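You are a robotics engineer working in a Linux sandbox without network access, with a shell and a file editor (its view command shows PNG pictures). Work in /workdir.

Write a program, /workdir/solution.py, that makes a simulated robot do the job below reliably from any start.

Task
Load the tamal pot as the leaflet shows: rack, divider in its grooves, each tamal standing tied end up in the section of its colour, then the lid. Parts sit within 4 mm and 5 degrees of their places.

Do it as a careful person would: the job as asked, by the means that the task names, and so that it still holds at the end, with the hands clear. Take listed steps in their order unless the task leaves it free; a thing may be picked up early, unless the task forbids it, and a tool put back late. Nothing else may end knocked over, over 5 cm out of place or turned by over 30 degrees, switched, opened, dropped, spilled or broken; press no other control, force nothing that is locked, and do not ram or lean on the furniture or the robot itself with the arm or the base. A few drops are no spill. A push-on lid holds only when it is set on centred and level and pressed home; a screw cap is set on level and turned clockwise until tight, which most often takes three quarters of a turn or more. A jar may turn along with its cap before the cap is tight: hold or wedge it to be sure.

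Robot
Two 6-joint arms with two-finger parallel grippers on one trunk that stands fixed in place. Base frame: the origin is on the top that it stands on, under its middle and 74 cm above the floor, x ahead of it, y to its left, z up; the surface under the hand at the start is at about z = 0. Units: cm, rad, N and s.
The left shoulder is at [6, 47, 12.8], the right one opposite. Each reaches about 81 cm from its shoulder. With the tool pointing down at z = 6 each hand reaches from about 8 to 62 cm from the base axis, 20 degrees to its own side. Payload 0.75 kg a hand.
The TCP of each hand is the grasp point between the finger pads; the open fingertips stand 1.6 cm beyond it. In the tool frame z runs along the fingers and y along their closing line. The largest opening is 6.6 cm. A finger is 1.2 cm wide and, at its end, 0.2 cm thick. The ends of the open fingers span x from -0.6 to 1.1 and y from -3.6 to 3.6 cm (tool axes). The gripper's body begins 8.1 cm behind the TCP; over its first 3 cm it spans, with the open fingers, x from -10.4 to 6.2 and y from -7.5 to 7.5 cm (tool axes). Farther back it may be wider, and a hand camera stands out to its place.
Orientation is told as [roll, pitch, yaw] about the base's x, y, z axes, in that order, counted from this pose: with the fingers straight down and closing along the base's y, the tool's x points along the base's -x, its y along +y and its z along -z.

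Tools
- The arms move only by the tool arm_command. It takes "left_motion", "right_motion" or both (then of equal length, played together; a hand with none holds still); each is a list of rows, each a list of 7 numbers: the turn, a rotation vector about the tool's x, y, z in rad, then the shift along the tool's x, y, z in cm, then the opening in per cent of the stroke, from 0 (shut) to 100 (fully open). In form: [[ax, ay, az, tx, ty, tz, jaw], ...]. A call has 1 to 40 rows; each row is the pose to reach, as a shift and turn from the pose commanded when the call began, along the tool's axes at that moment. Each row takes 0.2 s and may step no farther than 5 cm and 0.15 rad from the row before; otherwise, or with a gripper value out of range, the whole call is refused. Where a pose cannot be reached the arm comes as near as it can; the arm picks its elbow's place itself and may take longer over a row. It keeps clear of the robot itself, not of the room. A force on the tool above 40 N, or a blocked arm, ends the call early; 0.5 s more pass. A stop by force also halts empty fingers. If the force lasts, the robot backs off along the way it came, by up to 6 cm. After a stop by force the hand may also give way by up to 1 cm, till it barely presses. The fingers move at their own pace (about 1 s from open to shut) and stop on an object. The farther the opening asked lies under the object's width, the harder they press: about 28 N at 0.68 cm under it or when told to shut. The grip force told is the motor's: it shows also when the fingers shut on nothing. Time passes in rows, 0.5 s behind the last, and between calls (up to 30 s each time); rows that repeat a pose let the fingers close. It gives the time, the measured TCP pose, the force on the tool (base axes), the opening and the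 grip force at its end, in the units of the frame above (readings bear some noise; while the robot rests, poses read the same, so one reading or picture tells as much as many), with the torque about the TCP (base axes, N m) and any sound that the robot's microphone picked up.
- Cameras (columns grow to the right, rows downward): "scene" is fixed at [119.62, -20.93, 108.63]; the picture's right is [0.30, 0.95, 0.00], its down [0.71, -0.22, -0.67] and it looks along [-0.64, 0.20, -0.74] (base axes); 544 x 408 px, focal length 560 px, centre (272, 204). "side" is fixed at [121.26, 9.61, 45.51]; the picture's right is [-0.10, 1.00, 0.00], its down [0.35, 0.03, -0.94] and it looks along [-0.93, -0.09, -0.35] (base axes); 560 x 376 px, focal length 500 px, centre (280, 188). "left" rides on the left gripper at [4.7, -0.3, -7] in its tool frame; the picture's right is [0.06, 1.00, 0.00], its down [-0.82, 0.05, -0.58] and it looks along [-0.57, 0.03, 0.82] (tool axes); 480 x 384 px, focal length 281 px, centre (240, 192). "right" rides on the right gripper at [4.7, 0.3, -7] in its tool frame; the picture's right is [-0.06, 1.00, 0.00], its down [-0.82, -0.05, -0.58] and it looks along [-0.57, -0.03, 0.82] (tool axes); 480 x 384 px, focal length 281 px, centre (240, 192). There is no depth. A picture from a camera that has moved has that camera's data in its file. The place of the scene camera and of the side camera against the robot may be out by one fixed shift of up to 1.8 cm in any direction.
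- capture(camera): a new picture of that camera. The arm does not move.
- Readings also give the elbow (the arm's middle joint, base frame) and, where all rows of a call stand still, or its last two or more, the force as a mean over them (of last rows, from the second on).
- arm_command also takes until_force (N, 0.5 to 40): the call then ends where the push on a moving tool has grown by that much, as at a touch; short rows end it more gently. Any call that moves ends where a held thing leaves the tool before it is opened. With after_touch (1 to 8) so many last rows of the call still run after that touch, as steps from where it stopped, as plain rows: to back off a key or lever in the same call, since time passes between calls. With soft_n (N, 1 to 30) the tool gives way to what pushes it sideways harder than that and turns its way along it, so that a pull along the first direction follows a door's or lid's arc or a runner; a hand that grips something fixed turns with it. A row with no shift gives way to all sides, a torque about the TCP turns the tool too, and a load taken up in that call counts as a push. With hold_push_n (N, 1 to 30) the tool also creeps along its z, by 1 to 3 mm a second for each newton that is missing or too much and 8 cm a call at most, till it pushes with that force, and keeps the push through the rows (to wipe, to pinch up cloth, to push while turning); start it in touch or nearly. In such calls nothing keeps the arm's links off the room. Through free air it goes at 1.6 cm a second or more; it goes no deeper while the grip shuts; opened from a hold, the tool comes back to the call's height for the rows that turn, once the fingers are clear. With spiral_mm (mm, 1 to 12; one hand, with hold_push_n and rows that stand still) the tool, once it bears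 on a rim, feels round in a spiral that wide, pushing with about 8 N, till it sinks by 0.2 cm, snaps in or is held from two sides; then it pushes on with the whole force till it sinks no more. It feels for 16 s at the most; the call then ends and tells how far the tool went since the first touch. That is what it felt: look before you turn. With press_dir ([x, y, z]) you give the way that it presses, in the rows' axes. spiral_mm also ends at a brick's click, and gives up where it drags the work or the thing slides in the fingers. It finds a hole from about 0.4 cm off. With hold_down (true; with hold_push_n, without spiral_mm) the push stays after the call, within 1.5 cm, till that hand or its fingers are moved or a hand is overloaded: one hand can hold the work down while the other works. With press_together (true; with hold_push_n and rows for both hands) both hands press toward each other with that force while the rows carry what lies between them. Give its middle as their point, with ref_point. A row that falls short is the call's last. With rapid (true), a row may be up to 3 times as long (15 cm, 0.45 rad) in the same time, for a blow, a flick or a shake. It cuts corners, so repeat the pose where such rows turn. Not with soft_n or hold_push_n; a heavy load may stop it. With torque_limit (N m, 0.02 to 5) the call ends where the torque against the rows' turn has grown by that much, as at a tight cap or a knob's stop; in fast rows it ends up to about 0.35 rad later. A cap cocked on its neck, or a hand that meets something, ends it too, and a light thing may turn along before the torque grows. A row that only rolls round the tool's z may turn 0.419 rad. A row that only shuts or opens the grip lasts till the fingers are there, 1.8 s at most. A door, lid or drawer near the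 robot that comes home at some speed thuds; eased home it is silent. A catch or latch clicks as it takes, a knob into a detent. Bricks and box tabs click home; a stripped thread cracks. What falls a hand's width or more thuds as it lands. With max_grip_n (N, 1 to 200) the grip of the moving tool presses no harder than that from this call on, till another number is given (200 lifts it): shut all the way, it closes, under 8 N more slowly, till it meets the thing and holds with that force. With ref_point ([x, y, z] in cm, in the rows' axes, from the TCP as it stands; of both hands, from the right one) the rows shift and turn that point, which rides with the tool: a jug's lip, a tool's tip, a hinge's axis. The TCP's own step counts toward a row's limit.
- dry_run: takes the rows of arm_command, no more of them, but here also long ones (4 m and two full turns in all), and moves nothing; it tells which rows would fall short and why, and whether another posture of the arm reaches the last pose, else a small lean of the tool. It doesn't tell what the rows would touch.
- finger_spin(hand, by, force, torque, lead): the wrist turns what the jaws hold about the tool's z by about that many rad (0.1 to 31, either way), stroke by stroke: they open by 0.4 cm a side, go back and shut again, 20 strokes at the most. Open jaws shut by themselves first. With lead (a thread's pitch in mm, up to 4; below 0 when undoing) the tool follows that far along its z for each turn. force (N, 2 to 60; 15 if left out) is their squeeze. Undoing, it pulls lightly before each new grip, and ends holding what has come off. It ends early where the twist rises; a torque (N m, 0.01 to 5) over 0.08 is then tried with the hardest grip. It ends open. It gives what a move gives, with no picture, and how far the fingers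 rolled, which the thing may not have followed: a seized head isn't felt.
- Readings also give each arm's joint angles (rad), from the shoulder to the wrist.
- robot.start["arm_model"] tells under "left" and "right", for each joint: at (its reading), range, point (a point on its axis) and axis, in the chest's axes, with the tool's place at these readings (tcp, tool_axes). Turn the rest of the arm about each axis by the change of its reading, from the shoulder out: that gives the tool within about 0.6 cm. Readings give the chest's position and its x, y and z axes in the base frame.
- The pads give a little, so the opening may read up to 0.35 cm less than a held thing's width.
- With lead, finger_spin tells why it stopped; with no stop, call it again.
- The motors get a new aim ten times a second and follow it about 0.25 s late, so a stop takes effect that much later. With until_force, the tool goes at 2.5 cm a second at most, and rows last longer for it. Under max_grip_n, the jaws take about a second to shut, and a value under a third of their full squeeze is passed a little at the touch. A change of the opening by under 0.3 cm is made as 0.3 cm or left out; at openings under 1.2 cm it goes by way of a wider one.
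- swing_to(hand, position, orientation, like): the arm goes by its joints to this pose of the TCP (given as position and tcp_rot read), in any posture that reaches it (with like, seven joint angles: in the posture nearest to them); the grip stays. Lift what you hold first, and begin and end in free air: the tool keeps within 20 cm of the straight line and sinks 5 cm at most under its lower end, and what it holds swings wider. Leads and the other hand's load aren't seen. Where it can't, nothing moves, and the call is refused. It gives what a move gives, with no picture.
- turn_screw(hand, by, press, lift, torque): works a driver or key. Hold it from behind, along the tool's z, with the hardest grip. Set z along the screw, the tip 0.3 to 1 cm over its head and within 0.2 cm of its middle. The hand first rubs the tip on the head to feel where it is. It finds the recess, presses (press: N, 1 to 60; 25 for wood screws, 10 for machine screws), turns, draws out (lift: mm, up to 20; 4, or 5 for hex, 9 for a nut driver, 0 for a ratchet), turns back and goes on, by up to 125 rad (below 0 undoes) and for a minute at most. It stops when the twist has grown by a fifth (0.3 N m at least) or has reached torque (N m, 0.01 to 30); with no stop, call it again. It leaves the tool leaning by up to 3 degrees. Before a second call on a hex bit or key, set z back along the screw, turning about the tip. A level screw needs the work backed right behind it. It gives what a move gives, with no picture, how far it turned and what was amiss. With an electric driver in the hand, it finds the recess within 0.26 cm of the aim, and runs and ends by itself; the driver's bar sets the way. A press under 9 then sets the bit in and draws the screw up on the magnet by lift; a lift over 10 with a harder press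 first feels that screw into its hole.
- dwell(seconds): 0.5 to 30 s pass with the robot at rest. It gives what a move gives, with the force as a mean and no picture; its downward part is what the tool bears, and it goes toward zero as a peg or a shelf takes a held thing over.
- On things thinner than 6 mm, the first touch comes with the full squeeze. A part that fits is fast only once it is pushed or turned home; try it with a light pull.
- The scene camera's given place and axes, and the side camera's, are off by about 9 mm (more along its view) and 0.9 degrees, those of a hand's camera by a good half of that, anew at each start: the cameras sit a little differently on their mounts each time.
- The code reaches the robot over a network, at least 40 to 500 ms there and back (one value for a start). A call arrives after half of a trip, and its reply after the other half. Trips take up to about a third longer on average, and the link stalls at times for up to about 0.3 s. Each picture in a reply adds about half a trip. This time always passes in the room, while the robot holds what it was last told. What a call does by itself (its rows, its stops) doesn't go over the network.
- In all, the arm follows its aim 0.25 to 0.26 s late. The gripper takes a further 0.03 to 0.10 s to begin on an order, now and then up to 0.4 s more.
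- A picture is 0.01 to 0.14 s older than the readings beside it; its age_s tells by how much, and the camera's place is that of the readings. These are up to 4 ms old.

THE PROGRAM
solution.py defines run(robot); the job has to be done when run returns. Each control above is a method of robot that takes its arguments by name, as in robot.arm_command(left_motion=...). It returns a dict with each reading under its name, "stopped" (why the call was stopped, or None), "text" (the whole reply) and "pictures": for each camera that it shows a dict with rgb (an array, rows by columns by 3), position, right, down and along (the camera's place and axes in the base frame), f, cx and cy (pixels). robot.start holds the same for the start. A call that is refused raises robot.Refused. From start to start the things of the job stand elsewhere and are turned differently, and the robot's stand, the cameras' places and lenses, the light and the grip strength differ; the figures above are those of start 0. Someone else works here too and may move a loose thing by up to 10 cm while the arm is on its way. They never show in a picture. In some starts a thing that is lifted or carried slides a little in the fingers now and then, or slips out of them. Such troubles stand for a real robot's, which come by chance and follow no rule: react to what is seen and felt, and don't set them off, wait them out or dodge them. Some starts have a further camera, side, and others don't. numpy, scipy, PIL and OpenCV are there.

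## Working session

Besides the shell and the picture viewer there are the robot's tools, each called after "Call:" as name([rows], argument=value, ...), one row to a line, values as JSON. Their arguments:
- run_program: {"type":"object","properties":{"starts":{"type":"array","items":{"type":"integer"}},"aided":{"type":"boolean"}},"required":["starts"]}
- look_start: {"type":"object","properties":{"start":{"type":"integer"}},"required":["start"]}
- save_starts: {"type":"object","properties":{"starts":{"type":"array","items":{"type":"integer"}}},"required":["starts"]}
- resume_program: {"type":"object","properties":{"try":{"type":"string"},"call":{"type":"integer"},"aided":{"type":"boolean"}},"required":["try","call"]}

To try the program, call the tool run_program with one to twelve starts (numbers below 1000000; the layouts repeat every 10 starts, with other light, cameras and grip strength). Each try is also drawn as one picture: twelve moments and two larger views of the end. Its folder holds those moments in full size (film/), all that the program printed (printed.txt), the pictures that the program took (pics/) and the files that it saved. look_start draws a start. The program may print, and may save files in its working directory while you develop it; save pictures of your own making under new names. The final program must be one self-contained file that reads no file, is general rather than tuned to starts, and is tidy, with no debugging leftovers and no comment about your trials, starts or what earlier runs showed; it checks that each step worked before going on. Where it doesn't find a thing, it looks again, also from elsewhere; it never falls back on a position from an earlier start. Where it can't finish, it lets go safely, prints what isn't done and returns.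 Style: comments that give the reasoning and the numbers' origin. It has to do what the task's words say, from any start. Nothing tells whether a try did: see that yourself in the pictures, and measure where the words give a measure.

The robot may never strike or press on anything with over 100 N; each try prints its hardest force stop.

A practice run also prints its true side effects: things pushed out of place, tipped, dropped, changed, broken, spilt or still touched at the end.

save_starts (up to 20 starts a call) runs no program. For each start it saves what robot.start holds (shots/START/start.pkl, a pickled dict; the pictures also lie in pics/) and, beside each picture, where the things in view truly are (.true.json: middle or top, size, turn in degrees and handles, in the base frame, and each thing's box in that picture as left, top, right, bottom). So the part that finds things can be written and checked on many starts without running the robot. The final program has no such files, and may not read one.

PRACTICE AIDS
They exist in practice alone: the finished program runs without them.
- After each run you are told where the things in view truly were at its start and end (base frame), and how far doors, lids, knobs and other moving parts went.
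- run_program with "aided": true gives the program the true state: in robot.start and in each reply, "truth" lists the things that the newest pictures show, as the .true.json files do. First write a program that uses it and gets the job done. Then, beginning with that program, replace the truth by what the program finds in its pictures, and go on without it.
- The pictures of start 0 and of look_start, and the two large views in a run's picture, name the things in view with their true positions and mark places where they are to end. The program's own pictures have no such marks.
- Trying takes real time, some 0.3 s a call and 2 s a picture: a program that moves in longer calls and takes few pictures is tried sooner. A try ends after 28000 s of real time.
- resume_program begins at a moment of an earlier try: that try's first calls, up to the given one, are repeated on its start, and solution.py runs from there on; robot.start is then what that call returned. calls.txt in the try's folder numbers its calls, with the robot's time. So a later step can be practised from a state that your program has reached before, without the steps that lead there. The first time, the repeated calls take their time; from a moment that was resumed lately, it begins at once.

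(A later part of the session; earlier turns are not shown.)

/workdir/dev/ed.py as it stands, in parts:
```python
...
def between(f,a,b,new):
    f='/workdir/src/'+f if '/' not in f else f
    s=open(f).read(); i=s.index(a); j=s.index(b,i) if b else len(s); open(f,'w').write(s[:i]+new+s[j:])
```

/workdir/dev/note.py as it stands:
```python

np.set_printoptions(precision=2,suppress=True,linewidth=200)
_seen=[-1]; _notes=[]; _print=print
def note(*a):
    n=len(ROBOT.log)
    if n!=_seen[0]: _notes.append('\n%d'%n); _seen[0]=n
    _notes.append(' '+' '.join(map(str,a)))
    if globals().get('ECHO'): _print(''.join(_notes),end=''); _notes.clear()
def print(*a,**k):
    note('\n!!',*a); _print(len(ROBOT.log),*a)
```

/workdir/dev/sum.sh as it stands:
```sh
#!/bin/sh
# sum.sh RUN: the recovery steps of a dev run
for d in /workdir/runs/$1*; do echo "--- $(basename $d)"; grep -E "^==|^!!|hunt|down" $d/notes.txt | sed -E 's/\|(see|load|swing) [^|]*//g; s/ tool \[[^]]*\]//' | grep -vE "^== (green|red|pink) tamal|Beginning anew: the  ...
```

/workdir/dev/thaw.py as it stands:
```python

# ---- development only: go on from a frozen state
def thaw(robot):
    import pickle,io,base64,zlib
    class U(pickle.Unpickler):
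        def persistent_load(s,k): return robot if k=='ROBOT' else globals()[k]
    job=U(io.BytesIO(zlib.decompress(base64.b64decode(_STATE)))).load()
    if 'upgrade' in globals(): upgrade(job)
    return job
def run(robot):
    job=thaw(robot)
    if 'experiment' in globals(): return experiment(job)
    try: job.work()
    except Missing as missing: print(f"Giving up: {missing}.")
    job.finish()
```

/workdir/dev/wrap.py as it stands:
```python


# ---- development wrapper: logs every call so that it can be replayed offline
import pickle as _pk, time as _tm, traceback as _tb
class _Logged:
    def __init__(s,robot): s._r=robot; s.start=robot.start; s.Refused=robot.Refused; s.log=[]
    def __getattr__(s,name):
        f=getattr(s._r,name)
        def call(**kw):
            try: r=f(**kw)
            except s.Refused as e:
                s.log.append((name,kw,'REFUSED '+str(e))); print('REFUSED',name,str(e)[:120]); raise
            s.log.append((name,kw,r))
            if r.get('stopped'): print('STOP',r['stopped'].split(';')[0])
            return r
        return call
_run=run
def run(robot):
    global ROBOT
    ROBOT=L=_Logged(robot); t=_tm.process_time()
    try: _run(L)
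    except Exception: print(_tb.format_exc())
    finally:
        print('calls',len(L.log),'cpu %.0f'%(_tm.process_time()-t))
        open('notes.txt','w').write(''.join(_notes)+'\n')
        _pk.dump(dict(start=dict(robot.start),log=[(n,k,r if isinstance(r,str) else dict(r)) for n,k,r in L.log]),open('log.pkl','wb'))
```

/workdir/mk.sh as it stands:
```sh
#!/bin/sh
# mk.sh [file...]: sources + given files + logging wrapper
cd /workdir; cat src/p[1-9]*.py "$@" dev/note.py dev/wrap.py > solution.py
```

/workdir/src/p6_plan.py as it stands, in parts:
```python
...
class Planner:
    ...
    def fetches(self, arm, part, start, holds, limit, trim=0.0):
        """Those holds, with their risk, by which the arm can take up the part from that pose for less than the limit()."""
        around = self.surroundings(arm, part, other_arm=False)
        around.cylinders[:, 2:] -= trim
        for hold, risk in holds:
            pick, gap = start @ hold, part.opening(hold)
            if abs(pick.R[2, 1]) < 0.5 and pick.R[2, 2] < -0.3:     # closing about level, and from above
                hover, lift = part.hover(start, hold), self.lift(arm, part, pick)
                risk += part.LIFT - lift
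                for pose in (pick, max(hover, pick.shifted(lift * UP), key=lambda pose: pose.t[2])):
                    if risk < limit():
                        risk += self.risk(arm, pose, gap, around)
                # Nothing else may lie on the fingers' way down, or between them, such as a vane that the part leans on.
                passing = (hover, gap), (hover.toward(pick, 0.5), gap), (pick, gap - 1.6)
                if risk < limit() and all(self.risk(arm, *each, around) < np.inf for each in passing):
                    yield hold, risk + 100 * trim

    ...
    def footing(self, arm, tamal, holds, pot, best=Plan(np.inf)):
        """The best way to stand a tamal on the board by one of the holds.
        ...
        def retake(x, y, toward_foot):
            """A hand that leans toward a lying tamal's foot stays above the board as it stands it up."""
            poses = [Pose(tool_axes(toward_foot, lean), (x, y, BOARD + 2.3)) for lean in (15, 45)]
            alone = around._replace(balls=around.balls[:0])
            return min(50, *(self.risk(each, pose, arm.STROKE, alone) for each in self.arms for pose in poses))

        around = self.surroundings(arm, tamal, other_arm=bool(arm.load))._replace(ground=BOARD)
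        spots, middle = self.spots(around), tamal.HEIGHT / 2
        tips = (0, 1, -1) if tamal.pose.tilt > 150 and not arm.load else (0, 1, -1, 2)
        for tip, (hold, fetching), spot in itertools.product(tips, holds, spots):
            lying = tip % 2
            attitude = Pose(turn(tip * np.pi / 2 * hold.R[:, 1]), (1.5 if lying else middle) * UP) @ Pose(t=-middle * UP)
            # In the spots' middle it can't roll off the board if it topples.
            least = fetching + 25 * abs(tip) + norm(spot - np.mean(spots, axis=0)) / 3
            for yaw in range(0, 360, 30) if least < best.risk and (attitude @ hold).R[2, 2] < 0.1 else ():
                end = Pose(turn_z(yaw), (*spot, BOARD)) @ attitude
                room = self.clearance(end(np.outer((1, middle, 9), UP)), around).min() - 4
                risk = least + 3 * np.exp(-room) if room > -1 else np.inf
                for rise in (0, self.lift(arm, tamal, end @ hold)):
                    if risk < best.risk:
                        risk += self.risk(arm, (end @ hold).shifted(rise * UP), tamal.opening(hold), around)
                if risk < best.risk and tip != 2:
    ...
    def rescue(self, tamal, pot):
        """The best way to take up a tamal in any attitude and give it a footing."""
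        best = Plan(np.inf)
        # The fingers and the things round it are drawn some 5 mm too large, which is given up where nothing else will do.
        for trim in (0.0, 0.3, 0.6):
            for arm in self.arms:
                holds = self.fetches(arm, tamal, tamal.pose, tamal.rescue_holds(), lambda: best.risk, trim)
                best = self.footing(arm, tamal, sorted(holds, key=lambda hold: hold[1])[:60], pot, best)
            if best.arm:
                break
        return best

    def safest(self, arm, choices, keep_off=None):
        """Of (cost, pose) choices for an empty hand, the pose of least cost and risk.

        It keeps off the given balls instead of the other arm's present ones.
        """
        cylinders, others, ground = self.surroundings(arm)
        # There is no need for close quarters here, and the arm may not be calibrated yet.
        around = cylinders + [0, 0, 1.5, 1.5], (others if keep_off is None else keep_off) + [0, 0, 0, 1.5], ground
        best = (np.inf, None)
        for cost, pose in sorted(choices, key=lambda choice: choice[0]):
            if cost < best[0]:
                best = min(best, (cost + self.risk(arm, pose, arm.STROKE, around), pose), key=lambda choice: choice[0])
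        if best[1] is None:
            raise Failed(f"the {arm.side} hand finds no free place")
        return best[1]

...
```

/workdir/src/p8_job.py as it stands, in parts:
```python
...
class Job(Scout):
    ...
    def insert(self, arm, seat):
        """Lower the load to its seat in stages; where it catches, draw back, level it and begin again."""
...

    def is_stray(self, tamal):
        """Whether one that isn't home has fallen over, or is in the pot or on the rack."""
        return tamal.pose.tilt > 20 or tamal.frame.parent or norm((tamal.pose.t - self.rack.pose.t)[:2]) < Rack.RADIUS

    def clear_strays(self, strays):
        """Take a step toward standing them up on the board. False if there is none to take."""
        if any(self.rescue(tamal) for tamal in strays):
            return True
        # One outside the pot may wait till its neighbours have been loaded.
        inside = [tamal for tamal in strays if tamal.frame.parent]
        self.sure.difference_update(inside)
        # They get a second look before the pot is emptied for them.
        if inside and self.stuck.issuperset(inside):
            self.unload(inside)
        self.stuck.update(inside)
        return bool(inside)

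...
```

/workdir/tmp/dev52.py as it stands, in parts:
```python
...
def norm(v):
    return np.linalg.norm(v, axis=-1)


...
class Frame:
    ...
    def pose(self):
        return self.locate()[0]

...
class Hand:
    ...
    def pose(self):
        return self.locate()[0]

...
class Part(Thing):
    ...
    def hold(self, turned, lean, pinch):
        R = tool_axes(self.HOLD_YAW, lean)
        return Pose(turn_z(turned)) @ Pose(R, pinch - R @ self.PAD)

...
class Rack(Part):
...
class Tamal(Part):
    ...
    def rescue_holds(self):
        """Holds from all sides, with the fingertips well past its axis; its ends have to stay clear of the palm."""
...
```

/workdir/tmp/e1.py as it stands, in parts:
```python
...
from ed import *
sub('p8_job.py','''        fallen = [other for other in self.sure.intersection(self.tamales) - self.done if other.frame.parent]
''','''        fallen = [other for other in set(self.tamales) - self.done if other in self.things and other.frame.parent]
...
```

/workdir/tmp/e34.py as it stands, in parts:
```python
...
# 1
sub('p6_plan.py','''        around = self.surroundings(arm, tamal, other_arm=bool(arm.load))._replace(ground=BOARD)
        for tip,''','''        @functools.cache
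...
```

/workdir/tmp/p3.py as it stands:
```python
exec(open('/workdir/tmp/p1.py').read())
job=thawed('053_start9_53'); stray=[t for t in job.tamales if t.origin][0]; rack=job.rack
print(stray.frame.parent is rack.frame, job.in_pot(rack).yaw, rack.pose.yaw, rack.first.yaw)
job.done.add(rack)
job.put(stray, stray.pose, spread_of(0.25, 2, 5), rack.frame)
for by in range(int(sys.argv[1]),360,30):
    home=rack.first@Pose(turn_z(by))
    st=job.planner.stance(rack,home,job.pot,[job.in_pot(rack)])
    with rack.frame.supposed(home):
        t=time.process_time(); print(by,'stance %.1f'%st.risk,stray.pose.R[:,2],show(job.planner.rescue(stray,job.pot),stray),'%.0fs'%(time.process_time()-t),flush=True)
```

```bash
cd /workdir && python3 - <<'E'
import sys; sys.path.insert(0,'dev'); from ed import *
sub('p6_plan.py','''        tips = (0, 1, -1) if tamal.pose.tilt > 150 and not arm.load else (0, 1, -1, 2)
''','''        tips = (0, 1, -1) if (tamal.origin if arm.load else tamal.pose).tilt > 150 else (0, 1, -1, 2)
''')
sub('p6_plan.py','least = fetching + 25 * abs(tip) +','least = fetching + 25 * tip ** 2 +')
between('p8_job.py','''    def is_stray(self''','''    def clear_strays''','''    def is_stray(self, tamal):
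        """Whether one that isn't home is in the pot or on the rack, or has fallen over.

        A fallen one waits till rack and divider are off the board, which leaves room to turn it.
        """
        on_rack = norm((tamal.pose.t - self.rack.pose.t)[:2]) < Rack.RADIUS
        return tamal.frame.parent or on_rack or tamal.pose.tilt > 20 and self.divider in self.done

''')
E
sed -n '/def footing/,/def rescue/p' src/p6_plan.py; sed -n '/^37 /,/^50 /p' runs/054_start9/notes.txt | cut -c1-120;  OPENBLAS_NUM_THREADS=1 python3 dev/freeze.py 054_start9 39
```

```text
    def footing(self, arm, tamal, holds, pot, best=Plan(np.inf)):
        """The best way to stand a tamal on the board by one of the holds.

        Failing that, it is left there tipped by one or two quarter turns, to be taken anew by a better hold.
        """
        @functools.cache
        def onward(x, y, yaw):
            return self.stance(tamal, Pose(turn_z(yaw), (x, y, BOARD)), pot).risk

        @functools.cache
        def retake(x, y, toward_foot):
            """A hand that leans toward a lying tamal's foot stays above the board as it stands it up."""
            poses = [Pose(tool_axes(toward_foot, lean), (x, y, BOARD + 2.3)) for lean in (15, 45)]
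            alone = around._replace(balls=around.balls[:0])
            return min(50, *(self.risk(each, pose, arm.STROKE, alone) for each in self.arms for pose in poses))

        around = self.surroundings(arm, tamal, other_arm=bool(arm.load))._replace(ground=BOARD)
        spots, middle = self.spots(around), tamal.HEIGHT / 2
        tips = (0, 1, -1) if (tamal.origin if arm.load else tamal.pose).tilt > 150 else (0, 1, -1, 2)
        for tip, (hold, fetching), spot in itertools.product(tips, holds, spots):
            lying = tip % 2
            attitude = Pose(turn(tip * np.pi / 2 * hold.R[:, 1]), (1.5 if lying else middle) * UP) @ Pose(t=-middle * UP)
            # In the spots' middle it can't roll off the board if it topples.
            least = fetching + 25 * tip ** 2 + norm(spot - np.mean(spots, axis=0)) / 3
            for yaw in range(0, 360, 30) if least < best.risk and (attitude @ hold).R[2, 2] < 0.1 else ():
                end = Pose(turn_z(yaw), (*spot, BOARD)) @ attitude
                room = self.clearance(end(np.outer((1, middle, 9), UP)), around).min() - 4
                risk = least + 3 * np.exp(-room) if room > -1 else np.inf
                for rise in (0, self.lift(arm, tamal, end @ hold)):
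                    if risk < best.risk:
                        risk += self.risk(arm, (end @ hold).shifted(rise * UP), tamal.opening(hold), around)
                if risk < best.risk and tip != 2:
                    risk += (retake(*spot, 15 * round(bearing(-end.R[:, 2]) / 15)) if lying else onward(*spot, yaw % 180)) / 2
                if risk < best.risk:
                    best = Plan(risk, arm, hold, end)
        return best

    def rescue(self, tamal, pot):
37 |swing sc0.59 tilt 166 |load sc0.57 ang1 [-0.3  -0.    0.52] green tamal sh0.67 su0.3  |down [0.23 0.05 0.2 ] 0.50658
40 |glance pot 0.72 |glance rack 0.73 |glance divider 0.69 |glance lid 0.75 |glance leaflet 0.77
43 |see d0.35 sc0.67  divider sh0.83 su0.8  |see d0.17 sc0.56  rack sh0.91 su0.8  |see d0.11 sc0.03 pot NO
45 |see d0.25 sc0.67  divider sh0.88 su0.6  |see d0.10 sc0.48  rack sh0.88 su1.0  |see d0.09 sc0.00 pot NO
47 |see d0.30 sc0.64  divider sh0.94 su1.2  |see d0.10 sc0.65  rack sh0.93 su1.9  |see d0.09 sc0.12 pot NO
50 |see d0.29 sc0.67  divider sh0.94 su0.8  |see d0.08 sc0.67  rack sh0.82 su1.6  |see d0.08 sc0.00 pot NO |hunt green t
ok 431032 []
```

```bash
cd /workdir && python3 - <<'E'
import sys; sys.path.insert(0,'dev'); from ed import *
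between('p6_plan.py','''        # The fingers and the things round it are drawn''','''    def safest''','''        # The fingers and the things round it are drawn some 5 mm too large, which is given up at a price.
        for trim, arm in itertools.product((0.0, 0.3, 0.6), self.arms):
            holds = ((hold, cost + 100 * trim) for hold, cost in tamal.rescue_holds() if cost + 100 * trim < best.risk)
            holds = self.fetches(arm, tamal, tamal.pose, holds, lambda: best.risk, trim)
            best = self.footing(arm, tamal, sorted(holds, key=lambda hold: hold[1])[:60], pot, best)
        return best

''')
sub('p6_plan.py','yield hold, risk + 100 * trim','yield hold, risk')
E
./mk.sh; cp solution.py tmp/dev52.py; export OPENBLAS_NUM_THREADS=1; python3 tmp/cover.py 40 > tmp/o3.txt & python3 tmp/p3.py 0; wait; tail -42 tmp/o3.txt | cut -c1-110;  sed -n '261,264p' runs/054_start9/calls.txt
```

```text
False 151.1772991782088 16.418386814033422 15.059900930484774
0 stance 0.5 [-0.78  0.62 -0.03] risk 125 right h 2.2 tool[-0.37  0.29 -0.88] end [51.63 -6.11 11.3 ] tilt 180 23s
30 stance 2.3 [-0.99  0.15 -0.03] risk 154 right h 2.2 tool[-0.44  0.29 -0.85] end [51.63 -6.11 11.3 ] tilt 180 19s
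60 stance 4.4 [-0.93 -0.36 -0.02] NONE 28s
90 stance 6.6 [-0.62 -0.78 -0.02] NONE 30s
120 stance inf [-0.15 -0.99 -0.02] risk 60 right h 9.0 tool[-0.07  0.74 -0.67] end [42.66  2.14  1.2 ] tilt 0 12s
150 stance inf [ 0.36 -0.93 -0.02] risk 41 right h 8.0 tool[-0.19  0.48 -0.86] end [51.63 -6.11  1.2 ] tilt 0 8s
180 stance inf [ 0.78 -0.62 -0.02] risk 118 right h 9.1 tool[-0.13  0.66 -0.74] end [51.63 -6.11  1.2 ] tilt 0 25s
210 stance 11.1 [ 0.99 -0.15 -0.02] NONE 23s
240 stance 8.5 [ 0.93  0.36 -0.03] NONE 17s
270 stance 6.5 [ 0.62  0.78 -0.03] NONE 11s
300 stance 4.5 [ 0.15  0.99 -0.04] NONE 14s
330 stance 2.5 [-0.36  0.93 -0.04] risk 125 right h 2.2 tool[-0.38  0.36 -0.85] end [51.63 -6.11 11.3 ] tilt 180 17s
n1 tilt 33 head r 2.5 z 12.2 risk 24 left h 7.9 lean 45 endtilt 0[47.46 -7.58] 20s
n2 tilt 17 head r 7.6 z 13.0 risk 25 left h 9.0 lean 45 endtilt 0[49.33 -2.77] 38s
n2 tilt 19 head r 7.5 z 13.0 risk 18 left h 7.8 lean 15 endtilt 0[42.07  8.78] 11s
n0 tilt 12 head r 7.6 z 13.1 risk 16 left h 7.8 lean 15 endtilt 0[42.07  8.78] 13s
n0 tilt 18 head r 4.4 z 13.0 risk 11 left h 7.9 lean 30 endtilt 0[46.64  5.41] 10s
n0 tilt 12 head r 7.2 z 13.1 risk 17 left h 7.9 lean 30 endtilt 0[42.07  8.78] 10s
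n0 tilt 20 head r 7.6 z 12.9 risk 15 left h 7.8 lean 15 endtilt 0[42.07  8.78] 11s
n0 tilt 21 head r 7.7 z 12.9 risk 16 left h 6.1 lean 15 endtilt 0[42.07  8.78] 14s
n0 tilt 34 head r 7.4 z 12.1 risk 23 left h 7.8 lean 15 endtilt 0[42.07  8.78] 11s
n1 tilt 24 head r 5.6 z 12.7 risk 14 left h 7.9 lean 45 endtilt 0[46.64  5.41] 11s
n0 tilt 29 head r 5.9 z 12.5 risk 27 left h 9.0 lean 45 endtilt 0[46.64  5.41] 14s
n0 tilt 29 head r 7.7 z 12.5 risk 29 right h 9.0 lean 45 endtilt 0[47.46 -7.58] 13s
n0 tilt 33 head r 3.3 z 12.2 risk 31 left h 9.0 lean 45 endtilt 0[46.64  5.41] 8s
n0 tilt 23 head r 5.1 z 12.8 risk 15 left h 7.9 lean 30 endtilt 0[46.64  5.41] 14s
n0 tilt 22 head r 5.2 z 12.8 risk 14 left h 7.9 lean 30 endtilt 0[46.64  5.41] 12s
n1 tilt 16 head r 5.9 z 13.0 risk 15 left h 7.9 lean 30 endtilt 0[46.64  5.41] 11s
n0 tilt 26 head r 7.8 z 12.6 risk 18 right h 8.0 lean 60 endtilt 0[47.46 -7.58] 12s
n0 tilt 18 head r 4.3 z 13.0 risk 14 left h 7.9 lean 45 endtilt 0[46.64  5.41] 14s
n0 tilt 12 head r 7.6 z 13.1 risk 14 right h 7.9 lean 45 endtilt 0[47.46 -7.58] 16s
n0 tilt 32 head r 4.7 z 12.3 risk 19 left h 7.9 lean 30 endtilt 0[46.64  5.41] 11s
n0 tilt 18 head r 3.5 z 13.0 risk 13 left h 7.9 lean 45 endtilt 0[46.64  5.41] 14s
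n1 tilt 17 head r 7.6 z 13.0 risk 15 left h 7.9 lean 30 endtilt 0[46.64  5.41] 11s
n0 tilt 24 head r 7.5 z 12.7 risk 25 right h 9.0 lean 45 endtilt 0[47.46 -7.58] 12s
n0 tilt 25 head r 1.8 z 12.7 risk 16 left h 7.9 lean 45 endtilt 0[46.64  5.41] 11s
n0 tilt 28 head r 7.8 z 12.5 risk 16 left h 6.1 lean 30 endtilt 0[46.64  5.41] 8s
n0 tilt 18 head r 7.6 z 13.0 risk 16 left h 7.8 lean 15 endtilt 0[42.07  8.78] 15s
n1 tilt 31 head r 2.0 z 12.3 risk 24 left h 7.9 lean 45 endtilt 0[49.33 -2.77] 20s
n0 tilt 18 head r 7.6 z 13.0 risk 23 left h 9.0 lean 45 endtilt 0[46.64  5.41] 13s
n1 tilt 28 head r 5.3 z 12.5 risk 18 left h 7.9 lean 30 endtilt 0[46.64  5.41] 9s
n0 tilt 16 head r 2.8 z 13.0 risk 15 left h 7.9 lean 30 endtilt 0[46.64  5.41] 10s
n1 tilt 33 head r 7.6 z 12.2 risk 37 right h 8.9 lean 15 endtilt 0[ 40.56 -13.08] 34s
n2 tilt 20 head r 7.5 z 12.9 risk 22 left h 8.9 lean 30 endtilt 0[46.64  5.41] 14s
n1 tilt 29 head r 7.7 z 12.5 risk 31 left h 8.9 lean 15 endtilt 0[42.07  8.78] 11s
n0 tilt 31 head r 4.0 z 12.3 risk 18 left h 7.9 lean 45 endtilt 0[46.64  5.41] 8s
n0 tilt 15 head r 1.9 z 13.1 risk 13 left h 7.9 lean 30 endtilt 0[46.64  5.41] 22s
n0 tilt 28 head r 7.8 z 12.5 risk 20 left h 7.8 lean 15 endtilt 0[42.07  8.78] 11s
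n0 tilt 18 head r 7.5 z 13.0 risk 17 left h 7.8 lean 15 endtilt 0[42.07  8.78] 14s
n0 tilt 33 head r 7.5 z 12.2 risk 34 left h 8.9 lean 15 endtilt 0[42.07  8.78] 11s
n1 tilt 13 head r 6.4 z 13.1 risk 14 left h 7.9 lean 30 endtilt 0[46.64  5.41] 11s
n0 tilt 22 head r 5.7 z 12.8 risk 15 left h 7.9 lean 45 endtilt 0[46.64  5.41] 12s
1.0
261 817.1 s capture
262 820.8 s arm_command
263 823.5 s arm_command
264 824.0 s capture
```

```bash
cd /workdir && ./mk.sh tmp/st_054_start9_39.py dev/thaw.py
```

```text
(no output)
```

Call:
resume_program(try="054_start9", call=263, aided=true)

```text
start 9: the program ran to its end; ended at 2191 s after 403 calls; force stops 0; side effects: ts green1 on the floor; picture: runs/055_start9/film.png
truly, at the start (base frame, cm): steaming rack middle [42.8, -18.0, 7.5], turned 135.0 degrees; pot divider middle [50.2, 3.2, 5.8], turned -165.0 degrees; green tamal middle [13.4, 19.1, 6.4], turned 135.0 degrees; green tamal middle [22.6, 19.8, 6.4], turned 135.0 degrees; green tamal middle [4.2, 18.4, 6.4], turned 135.0 degrees; red tamal middle [14.1, 28.3, 6.4], turned 135.0 degrees; red tamal middle [12.7, 9.9, 6.4], turned 135.0 degrees; red tamal middle [17.7, 14.8, 6.4], turned 135.0 degrees; pink tamal middle [18.4, 24.0, 6.4], turned 135.0 degrees; pink tamal middle [9.2, 23.3, 6.4], turned 135.0 degrees; pink tamal middle [8.5, 14.1, 6.4], turned 135.0 degrees; domed lid middle [62.8, -16.8, 5.0], turned 135.0 degrees; tamal pot middle [27.9, -1.1, 7.0], turned 135.0 degrees; tamal work board middle [36.4, -0.4, 1.5], turned 135.0 degrees; leaflet middle [18.8, -20.7, 13.3], turned 137.0 degrees
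truly, at the end (base frame, cm): pot divider middle [25.8, -0.6, 8.8], turned -105.0 degrees; green tamal middle [13.4, 19.1, 6.4], turned 135.0 degrees; green tamal middle [4.2, 18.4, 6.4], turned 135.0 degrees; red tamal middle [14.1, 28.3, 6.4], turned 135.0 degrees; red tamal middle [12.7, 9.9, 6.4], turned 135.0 degrees; red tamal middle [17.7, 14.8, 6.4], turned 135.0 degrees; pink tamal middle [18.4, 24.0, 6.4], turned 135.0 degrees; pink tamal middle [9.2, 23.3, 6.4], turned 135.0 degrees; pink tamal middle [8.5, 14.1, 6.4], turned 135.0 degrees; domed lid middle [62.8, -16.8, 5.0], turned 135.0 degrees; leaflet middle [18.8, -20.7, 13.3], turned 137.0 degrees; tamal pot middle [27.9, -1.2, 7.0], turned 135.0 degrees
53 STOP stopped in row 7 (left hand): the held thing left the tool
54 Beginning anew: the left arm was stopped in row 7 (left hand): the held thing left the tool.
235 STOP stopped in row 35 (left hand): the held thing left the tool
236 Beginning anew: the left arm was stopped in row 35 (left hand): the held thing left the tool.
266 STOP stopped in row 29 (left hand): the held thing left the tool
267 Beginning anew: the left arm was stopped in row 29 (left hand): the held thing left the tool.
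402 Giving up: the green tamal is nowhere to be seen.
403 Not in place: green tamal, green tamal, green tamal, red tamal, red tamal, red tamal, pink tamal, pink tamal, pink tamal, lid.
403 calls 403 cpu 391
```

```bash
cd /workdir && dev/sum.sh 055
```

```text
--- 055_start9
11 |hunt green tamal sc0.71 [51.62 -5.63 11.6 ] axis [ 0.   -0.01 -1.  ]
== rack risk 0.4 right yaw -270 lean 35 seat 150 [ 43.15 -17.64   1.16]
== divider risk 2.8 left yaw -75 lean 30 seat 180 [50.78  1.86  1.19]
!! STOP stopped in row 7 (left hand): the held thing left the tool
== divider risk 2.5 left yaw -73 lean 25 seat 180 [49.21  4.94  1.2 ]
== RESCUE green tamal risk 42.0 left lean 120 at 6.7 end [49.54  8.76  2.7 ] 90.0 [-0.35 -0.35 -0.87]
129 |down [0.07 0.06 0.48] 2.231507565916419
143 |hunt green tamal sc0.71 [49.34  9.41  2.76] axis [-0.7  -0.72 -0.04] 
== RESCUE green tamal risk 38.8 left lean 75 at 4.4 end [50.34  2.67  2.7 ] 90.0 [ 0.22 -0.13 -0.97]
166 |down [-0.04  0.    0.48] 1.7467007949044038
179 |hunt green tamal sc0.69 [50.79  3.24  2.94] axis [-0.87  0.49 -0.05] 
== RESCUE green tamal risk 11.2 left lean 60 at 4.3 end [45.97  5.19  1.2 ] 0.0 [-0.22 -0.84 -0.5 ]
207 |down [0.02 0.11 0.36] 0.5166645634897361
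220 |hunt green tamal sc0.70 [46.92  0.66  3.1 ] axis [-0.27  0.96 -0.07] 
== RESCUE green tamal risk 9.9 left lean 60 at 4.3 end [45.97  5.19  1.2 ] 0.0 [-0.22 -0.84 -0.5 ]
!! STOP stopped in row 35 (left hand): the held thing left the tool
248 |hunt green tamal sc0.66 [41.56  4.    2.6 ] axis [ 0.95  0.32 -0.03] 
== RESCUE green tamal risk 15.2 left lean 75 at 4.4 end [45.97  5.19  1.2 ] 0.0 [ 0.25 -0.93 -0.26]
!! STOP stopped in row 29 (left hand): the held thing left the tool
279 |hunt green tamal sc0.02 [43.75  5.58 11.8 ] axis [-0.01  0.08  1.  ]
289 |hunt green tamal sc0.01 [39.3  10.38 14.46] axis [ 0.64 -0.3   0.71]
298 |hunt green tamal sc0.00 [32.97 -6.93 -1.09] axis [ 0.05 -0.08  1.  ]
307 |hunt green tamal sc0.06 [-20.66   4.94  12.95] axis [0.7  0.49 0.53]
312 |hunt green tamal sc0.00 [32.97 -6.93 -1.09] axis [ 0.05 -0.08  1.  ]
320 |hunt green tamal sc0.00 [32.97 -6.93 -1.09] axis [ 0.05 -0.08  1.  ]
328 |hunt green tamal sc0.00 [32.97 -6.93 -1.09] axis [ 0.05 -0.08  1.  ]
333 |hunt green tamal sc0.00 [32.97 -6.93 -1.09] axis [ 0.05 -0.08  1.  ]
341 |hunt green tamal sc0.10 [ -5.   -16.22  15.54] axis [0.32 0.92 0.23]
349 |hunt green tamal sc0.00 [32.97 -6.93 -1.09] axis [ 0.05 -0.08  1.  ]
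356 |hunt green tamal sc0.07 [ 27.2  -10.6   11.56] axis [-0.95  0.32 -0.07]
367 |hunt green tamal sc0.00 [32.97 -6.93 -1.09] axis [ 0.05 -0.08  1.  ]
375 |hunt green tamal sc0.00 [32.97 -6.93 -1.09] axis [ 0.05 -0.08  1.  ]
384 |hunt green tamal sc0.02 [41.73  1.72  7.8 ] axis [ 0.16 -0.01  0.99]
393 |hunt green tamal sc0.02 [41.66  9.98 14.79] axis [ 0.56 -0.25  0.79]
402 |hunt green tamal sc0.02 [46.12  7.22  9.15] axis [-0.06 -0.15  0.99] 
!! Giving up: the green tamal is nowhere to be seen.
!! Not in place: green tamal, green tamal, green tamal, red tamal, red tamal, red tamal, pink tamal, pink tamal, pink tamal, lid. 
!! calls 403 cpu 391
```

```bash
cd /workdir && cat final.sh && ls src tmp/final_v* && wc -l src/*
```

```text
#!/bin/sh
# the clean program: sources without the debug lines
cd /workdir; cat src/p[0-9]*.py | grep -v '#D$' > solution.py
tmp/final_v30.py
tmp/final_v39.py
tmp/final_v47.py

src:
p0_doc.py
p1_geom.py
p2_state.py
p3_shapes.py
p4_sight.py
p5_arm.py
p6_plan.py
p7_scout.py
p8_job.py
    10 src/p0_doc.py
   168 src/p1_geom.py
   146 src/p2_state.py
   425 src/p3_shapes.py
   440 src/p4_sight.py
   182 src/p5_arm.py
   246 src/p6_plan.py
   328 src/p7_scout.py
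   405 src/p8_job.py
  2350 total
```

```bash
cd /workdir && cat src/p8_job.py
```

```text
# ---------------------------------------------------------------- the job

class Job(Scout):
    # A plain run takes 13 steps, and emptying the pot to begin again some 25 more.
    STEPS, PATIENCE = 80, 14    # in all, and in a row without a part going in or out

    def __init__(self, robot):
        super().__init__(robot)
        self.batches = [[self.rack], [self.divider], *(self.tamales[k:k + 3] for k in (0, 3, 6)), [self.lid]]
        self.done, self.surveyed = set(), False
        self.stirred = False    # whether the tamales in the pot need another look
        self.stuck = set()      # tamales that no arm could take where they had fallen into the pot

    # ------------------------------------------------------------ taking and letting go

    def post_watcher(self, arm, part, hold, end, target):
        """A load hides its goal from its own hand's camera, so the other hand watches from the side."""
        poses = [(pose @ hold).shifted(rise * UP) for pose in (part.pose, end) for rise in (0, max(part.LIFT, 8))]
        angles = [q for q in map(arm.reach, poses) if q is not None] + [arm.hand.q]
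        keep_off = np.vstack([arm.balls(q, part.OPENING) for q in angles] + [(*target + 7 * UP, 9)])
        return self.view(self.other(arm), target, 30, 30, part.aside, keep_off)

    def pick(self, arm, part, hold):
        """Close on a part and lift it; gives how far it has slid in the fingers.

        It is looked at again at each step, since it may have been moved.
        """
        arm.opening, hover = part.opening(hold), part.hover(part.pose, hold)
        # A leaning hand has it at the picture's edge, so the second look is from farther back.
        for back in (0.0, 3.5):
            self.travel(arm, hover.shifted(back * unit(hover.R[:, 0] * [1, 1, 0])))
            self.sure.discard(part)
            if self.see(arm.look(), part):
                break
        else:
            raise Failed(f"the {part.name} is no longer where it was")
        arm.settle(part.hover(part.pose, hold), part.PAD, 0.25)
        arm.move(part.pose @ hold, speed=6.0)
        self.see(arm.look(), part)
        arm.settle(part.pose @ hold, part.PAD, 0.13, 5)
        gap = arm.grip(0.0, part.FORCE)
        note('|gap', gap)  #D
        if not part.GAPS[0] < gap < part.GAPS[1]:
            raise Failed(f"the fingers didn't close on the {part.name}")
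        aside = 0 * UP if part.frame.parent or part in self.tamales else self.planner.sidestep(arm, part)
        arm.load, arm.load_gap, part.origin = part, gap, part.pose.shifted(aside)
        part.first = part.first or part.origin
        self.put(part, part.pose, spread_of(0.15, 1.5, 1.5), arm.hand)
        pinch = part.frame.local.inverse()(part.PAD)
        way = [1.2 * UP] * bool(aside.any()) + [aside + self.planner.lift(arm, part, arm.pose) * UP]
        arm.move(*map(arm.pose.shifted, way), speed=7.0)
        # Fingers that hold a thin part read much as empty ones.
        self.check_load(arm, [arm.look()], must_show=gap < 1)
        return norm(part.frame.local(pinch) - part.PAD)

    def check_load(self, arm, pictures, must_show):
        part = arm.load
        note('|gap', arm.hand.gap)  #D
        if not arm.holding:
            raise Failed(f"the {part.name} has slipped out")
        if not self.see_load(arm, pictures) and must_show:
            raise Failed(f"the {part.name} isn't seen in the fingers")

    def carrying(self, arm, pose):
        """The tool's pose that gives the load this pose."""
        return pose @ arm.load.frame.local.inverse()

    def let_go(self, arm, pose, parent=None):
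        """Open, and draw the fingers up off the load, which comes to rest at that pose."""
        part, arm.load = arm.load, None
        self.put(part, pose, spread_of([0.2, 0.2, 0.1], 1, 2), parent)
        arm.grip(max(part.OPENING, arm.hand.gap + 1.15))
        arm.move(part.hover(pose, pose.inverse() @ arm.pose), speed=6.0)

    def arrived(self, arm, pose, goal):
        """Whether the load, at that pose, has come down to its goal. One that is held up also wedges the fingers apart."""
        return (arm.holding and arm.hand.gap < arm.load_gap + 0.4
                and pose.t[2] < goal.t[2] + arm.load.HANG and (goal.inverse() @ pose).tilt < 3.5)

    def draw_out(self, arm):
        """Raise the load straight up, till it is clear of the pot."""
        arm.move(arm.pose.shifted((arm.load.STAGES[0].height - self.in_pot(arm.load).t[2]) * UP), speed=4.0)

    def set_down(self, arm, pose):
        """Bring the load to rest at a pose on the board, or where it was taken from."""
        part = arm.load
        self.see_load(arm, [arm.look()])
        if norm((part.pose.t - pose.t)[:2]) > 1.5:
            if self.over_pot(part.pose.t) and part not in self.tamales:
                self.draw_out(arm)
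            tool = self.carrying(arm, pose)
            self.travel(arm, tool.shifted(self.planner.lift(arm, part, tool) * UP))
            self.see_load(arm, [arm.look()])
        # A tamal may catch on its pocket's edge; then it is raised and lowered again.
        for attempt in range(3):
            if attempt:
                arm.move(arm.pose.shifted(2.5 * UP), speed=5.0)
            for height in (2.5, -0.1):
                if part.pose.t[2] > pose.t[2] + height:
                    self.see(self.other(arm).look(), part)
                    arm.settle(self.carrying(arm, pose).shifted((part.pose.t[2] - pose.t[2]) * UP), part.frame.local.t, 0.18, 3)
                    with contextlib.suppress(Failed):
                        arm.move(self.carrying(arm, pose).shifted(height * UP), speed=4.0, learn=False, until_force=12)
                    self.see_load(arm, [arm.look()])
            note('|down', part.pose.t - pose.t, (pose.inverse() @ part.pose).tilt)  #D
            if not arm.holding or self.arrived(arm, part.pose, pose):
                break
        self.let_go(arm, pose, self.pot.frame if self.over_pot(pose.t) else None)

    def free(self, arm):
        """Leave the hand empty, open and raised, whatever has gone wrong. A load goes back where it came from."""
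        if arm.holding:
            with contextlib.suppress(Failed):
                self.set_down(arm, arm.load.origin)
        if arm.holding:
            with contextlib.suppress(Failed):
                arm.move(arm.pose.shifted((BOARD - arm.load.pose.t[2]) * UP), speed=3.0, learn=False, until_force=10)
        if arm.load:
            self.lose(arm.load)
            arm.load = None
        with contextlib.suppress(Failed):
            if arm.opening == 0:
                arm.grip(max(Tamal.OPENING, arm.hand.gap + 1.15))
            if arm.pose.t[2] < 16:
                arm.move(arm.pose.shifted(5 * UP), speed=6.0)

    # ------------------------------------------------------------ into the pot; poses are in the pot's frame

    def watch(self, arm, entering=False):
        """Look at the load and the pot from both hands."""
        pictures = [self.other(arm).look(), arm.look()]
        self.pot.frame.loosen(spread_of([0.03, 0.03, 0], 0, 0.2))
        seen = [self.see(picture, self.pot) for picture in pictures]
        # The lid may hide too much of it for a fit. Even so it scores 0.5 in its place, and under 0.4 if moved.
        if entering and not any(seen) and self.sight.search(pictures[0], self.pot, self.pot.pose, 0.4)[0] < 0.43:
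            self.sure.discard(self.pot)
            raise Failed("the pot is no longer where it was")
        if arm.load is self.divider:
            self.rack.frame.loosen(spread_of([0.08, 0.08, 0], 0.2, 0.5))
            for picture in pictures:
                self.see(picture, self.rack)
        # A tamal may be hard to see down in the pot, but it keeps the fingers apart.
        self.check_load(arm, pictures, must_show=not isinstance(arm.load, Tamal))
        pose = self.in_pot(arm.load)  #D
        note('|at', pose.t, 'tilt', np.degrees(pose.R[:2, 2]), 'yaw %.1f' % pose.yaw, arm.reply[arm.side + '_force'])  #D

    def loading(self, arm, pose):
        return self.carrying(arm, self.pot.pose @ pose)

    def staged(self, arm, seat, stage):
        """The load's pose at the end of a stage."""
        outward = -unit(seat.R @ arm.load.frame.local.inverse().t * [1, 1, 0])
        place = self.in_pot(self.rack)(Rack.HEIGHT * UP) if stage.on_post else seat.t
        return Pose(turn(np.cross(UP, outward) * np.radians(stage.tilt)) @ seat.R,
                    place * [1, 1, 0] + stage.shift * outward + stage.height * UP)

    def sink(self, arm, start, end, circle):
        """Lower the load. Circling lets it find its way past an edge before it bears on it hard."""
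        if circle:
            count, angles = int((start.t[2] - end.t[2]) / 0.05), [arm.hand.q]
            for k in range(1, count + 1):
                pose = start.toward(end, k / count).shifted(circle * min(1, k / 3, (count - k) / 3) * heading(55 * k))
                angles.append(arm.hand.angles_for(self.loading(arm, pose), angles[-1]))
                if angles[-1] is None:
                    raise Failed(f"the {arm.side} arm can't reach into the pot")
            arm.drive(angles[1:], learn=False)
            return
        # The arm gives 7 N for each cm that it is held up, so a long way down needs a guard.
        guard = dict(until_force=18) if start.t[2] - end.t[2] > 3 else {}
        for _ in range(3):
            arm.move(self.loading(arm, end), speed=5.0, learn=False, **guard)
            if abs(self.in_pot(arm.load).t[2] - end.t[2]) < 0.25:
                return

    def land(self, arm, seat):
        """Set the load down from just above its seat. True if it has come to rest there."""
        part, last = arm.load, arm.load.STAGES[-1]
        arm.settle(self.loading(arm, self.staged(arm, seat, last)), part.frame.local.t, part.PLAY, 3)
        for _ in range(2):
            for _ in range(5):
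                arm.move(self.loading(arm, seat), speed=3.0, learn=False)
                miss = self.in_pot(part).t - seat.t
                note('|land', miss)  #D
                if miss[2] < 0.4 * part.HANG and norm(miss[:2]) < part.PLAY:
                    break
            if last.watched:
                self.watch(arm)
            if not self.arrived(arm, self.in_pot(part), seat):
                return False
            if norm((self.in_pot(part).t - seat.t)[:2]) < part.PLAY + 0.06:
                break
        return True

    def insert(self, arm, seat):
        """Lower the load to its seat in stages; where it catches, draw back, level it and begin again."""
        part, entry = arm.load, arm.load.STAGES[0]
        self.travel(arm, self.loading(arm, self.staged(arm, seat, entry)))
        for attempt in range(part.ATTEMPTS):
            self.watch(arm, entering=True)
            start = self.staged(arm, seat, entry)
            arm.settle(self.loading(arm, start), part.frame.local.t, part.AIM)
            for stage in part.STAGES[1:]:
                end = self.staged(arm, seat, stage)
                note('|to', end.t)  #D
                self.sink(arm, start, end, stage.circle * (1 + attempt / 10))
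                if stage.watched:
                    self.watch(arm)
                if not self.arrived(arm, self.in_pot(part), end):
                    break
                start = end
            else:
                if self.land(arm, seat):
                    return
            note('|CAUGHT')  #D
            self.draw_out(arm)
        raise Failed(f"the {part.name} doesn't go in")

    # ------------------------------------------------------------ the steps

    def load(self, part, plan):
        """Bring a part home, and see that it sits right once the fingers are off it."""
        _, arm, hold, seat = plan
        note('\n== %s risk %.1f %s yaw %.0f lean %.0f seat %.0f' % (part.name, plan.risk, arm.side, bearing((part.pose @ hold).R[:, 1]) - 90, 180 - hold.tilt, seat.yaw), part.pose.t)  #D
        picture = self.post_watcher(arm, part, hold, self.pot.pose @ seat, self.pot.pose(12 * UP))
        part.tries += 1
        if not self.see(picture, self.pot):
            self.sure.discard(self.pot)
            raise Failed("the pot is no longer where it was")
        if self.pick(arm, part, hold) > 0.9:
            raise Failed(f"the {part.name} has slid too far to be put in")
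        self.stirred = part in self.tamales
        self.insert(arm, seat)
        pose = self.in_pot(part)
        self.let_go(arm, self.pot.pose @ Pose(turn_z(pose.yaw), (*pose.t[:2], part.REST)), self.pot.frame)
        seen = [self.see(picture, part) for picture in (self.other(arm).look(), arm.look())]
        pose = self.in_pot(part)
        note('|home', pose.t, 'tilt', np.degrees(pose.R[:2, 2]), 'yaw %.1f' % pose.yaw)  #D
        if not any(seen) or not part.is_home(pose):
            raise Failed(f"the {part.name} isn't seen to sit right")
        self.done.add(part)
        self.stirred = part in self.tamales and self.done.issuperset(self.tamales)

    def rescue(self, tamal):
        """Stand a tamal that can't go straight into the pot on a free spot of the board. False if it can't be had."""
        _, arm, hold, end = self.planner.rescue(tamal, self.pot)
        if arm:
            note('\n== RESCUE %s risk %.1f %s lean %.0f at %.1f tool' % (tamal.name, _, arm.side, 180 - hold.tilt, hold(tamal.PAD)[2]), (tamal.pose @ hold).R[:, 2], 'end', end.t, end.tilt, (end @ hold).R[:, 2])  #D
            self.post_watcher(arm, tamal, hold, end, end.t + 5 * UP)
            tamal.tries += 1
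            self.pick(arm, tamal, hold)
            # It swings in the fingers as it comes off its support, so the true hold may call for another end.
            # If there is none, the hand goes where it was to go, and lays it down as it hangs.
            hanging = end @ hold @ tamal.frame.local
            hanging = hanging.shifted((BOARD - tamal.lowest(hanging)) * UP)
            end = self.planner.footing(arm, tamal, [(tamal.frame.local.inverse(), 0)], self.pot).end
            self.set_down(arm, end or hanging)
        return bool(arm)

    def homes(self, part, stray):
        """Poses to take a part back to, the best first. The rack is turned so that the stray on it is easiest to take."""
        def prospect(home):
            with part.frame.supposed(home):
                return self.planner.rescue(stray, self.pot).risk

        if part is self.rack:
            return sorted((part.first @ Pose(turn_z(by)) for by in range(0, 360, 30)), key=prospect)
        return [part.first]

    def unload(self, strays):
        """Make room round strays in the pot: take out the nearest neighbour, the divider, at last the rack with them."""
        for stray in strays:
            self.put(stray, stray.pose, spread_of(0.25, 2, 5), self.rack.frame)
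        upper = self.done.intersection(self.tamales) or self.done.intersection([self.divider]) or self.done
        for part in sorted(upper, key=lambda part: norm(part.pose.t - strays[0].middle(strays[0].pose))):
            for home in self.homes(part, strays[0]):
                _, arm, hold, _ = self.planner.stance(part, home, self.pot, [self.in_pot(part)])
                if arm:
                    note('\n== UNLOAD %s %s lean %.0f' % (part.name, arm.side, 180 - hold.tilt), home.t, home.yaw)  #D
                    self.see(self.post_watcher(arm, part, hold, home, self.pot.pose(12 * UP)), self.pot)
                    self.done.remove(part)
                    self.pick(arm, part, hold)
                    self.set_down(arm, home)
                    return
        raise Failed(f"the {strays[0].name} can't be got out of the pot")

    def inspect(self):
        """See that the tamales in the pot still stand in their places; any other is to be done again."""
        unseen = self.done.intersection(self.tamales)
        for picture in self.views(self.pot.pose.t) if unseen else ():
            self.see(picture, self.pot)
            for tamal in [tamal for tamal in self.tamales if tamal in unseen]:
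                tamal.frame.loosen(spread_of([0.1, 0.1, 0], 1, 0))
                if self.see(picture, tamal) and tamal.is_home(self.in_pot(tamal)):
                    unseen.remove(tamal)
            if not unseen:
                break
        self.done -= unseen
        self.sure -= unseen
        self.stirred = False

    def allot_slots(self, tamales):
        """Fill a row from far to near, so that the hand never passes low over the earlier ones."""
        for tamal in tamales:
            section, shoulder = self.pot.pose @ tamal.section, self.nearest_arm(tamal.pose.t).chain.shoulder
            taken = [other.slot for other in self.done if other.name == tamal.name]
            free = [slot for slot in Tamal.SLOTS if slot not in taken]
            if tamal.frame.parent:
                tamal.slot = min(free, key=lambda slot: norm(section((*slot, 0)) - tamal.pose.t))
            else:
                tamal.slot = max(free, key=lambda slot: norm(section((*slot, 0)) - shoulder))

    def is_stray(self, tamal):
        """Whether one that isn't home is in the pot or on the rack, or has fallen over.

        A fallen one waits till rack and divider are off the board, which leaves room to turn it.
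        """
        on_rack = norm((tamal.pose.t - self.rack.pose.t)[:2]) < Rack.RADIUS
        return tamal.frame.parent or on_rack or tamal.pose.tilt > 20 and self.divider in self.done

    def clear_strays(self, strays):
        """Take a step toward standing them up on the board. False if there is none to take."""
        if any(self.rescue(tamal) for tamal in strays):
            return True
        # One outside the pot may wait till its neighbours have been loaded.
        inside = [tamal for tamal in strays if tamal.frame.parent]
        self.sure.difference_update(inside)
        # They get a second look before the pot is emptied for them.
        if inside and self.stuck.issuperset(inside):
            self.unload(inside)
        self.stuck.update(inside)
        return bool(inside)

    def step(self):
        """Do the next thing that the leaflet's order and the present state call for."""
        if not self.surveyed:
            self.survey()
            self.surveyed = True
        self.glance()
        batch = next(batch for batch in self.batches if not self.done.issuperset(batch))
        waiting = [part for part in batch if part not in self.done]
        loose = [tamal for tamal in self.tamales if tamal not in self.done and (tamal.origin or tamal in batch)]
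        for thing in (self.pot, *loose, *waiting):
            if thing not in self.sure:
                self.find(thing)
        self.allot_slots(loose)
        for part in (*loose, *waiting):
            if part.is_home(self.in_pot(part)):
                self.done.add(part)
                return
        strays = [tamal for tamal in loose if self.is_stray(tamal)]
        if self.clear_strays(strays):
            return
        if self.stirred:
            self.inspect()
            return
        plans = {part: self.planner.stance(part, part.pose, self.pot) for part in waiting if part not in strays}
        # One that has been handled before may stand less safely, so it goes first.
        part = min(plans, key=lambda part: plans[part].risk - 20 * bool(part.origin), default=None)
        if part and plans[part].arm:
            self.load(part, plans[part])
        elif not any(self.rescue(tamal) for tamal in plans if tamal in loose):
            self.sure -= set(waiting)
            if waiting[0] in loose:
                # Those of another colour may be in the way, and the order among tamales does no harm.
                self.batches.remove(batch)
                self.batches.insert(-1, batch)
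            # The elbow passes close over the leaflet, whose bulk is drawn generously.
            self.leaflet.berth = max(-0.5, self.leaflet.berth - 0.5)
            raise Failed(f"there is no way to load the {waiting[0].name}")

    def work(self):
        idle = 0
        for _ in range(self.STEPS):
            before = set(self.done)
            try:
                self.step()
            except Failed as trouble:
                note('\nTROUBLE')  #D
                print(f"Beginning anew: {trouble}.")
                for arm in self.arms:
                    self.free(arm)
            idle = idle + 1 if self.done == before else 0
            if self.lid in self.done or idle == self.PATIENCE:
                return

    def finish(self):
        """Take the hands away, and tell how far the job has got."""
        for arm in self.arms:
            self.free(arm)
            with contextlib.suppress(Failed):
                self.make_way(arm, self.pot.pose.t if self.pot.frame else self.WORK_AREA[0])
        undone = [part.name for batch in self.batches for part in batch if part not in self.done]
        print("Not in place: " + ", ".join(undone) + "." if undone else "The pot is loaded and closed.")


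def run(robot):
    job = Job(robot)
    job.begin()
    try:
        job.work()
    except Missing as missing:
        print(f"Giving up: {missing}.")
    job.finish()
```

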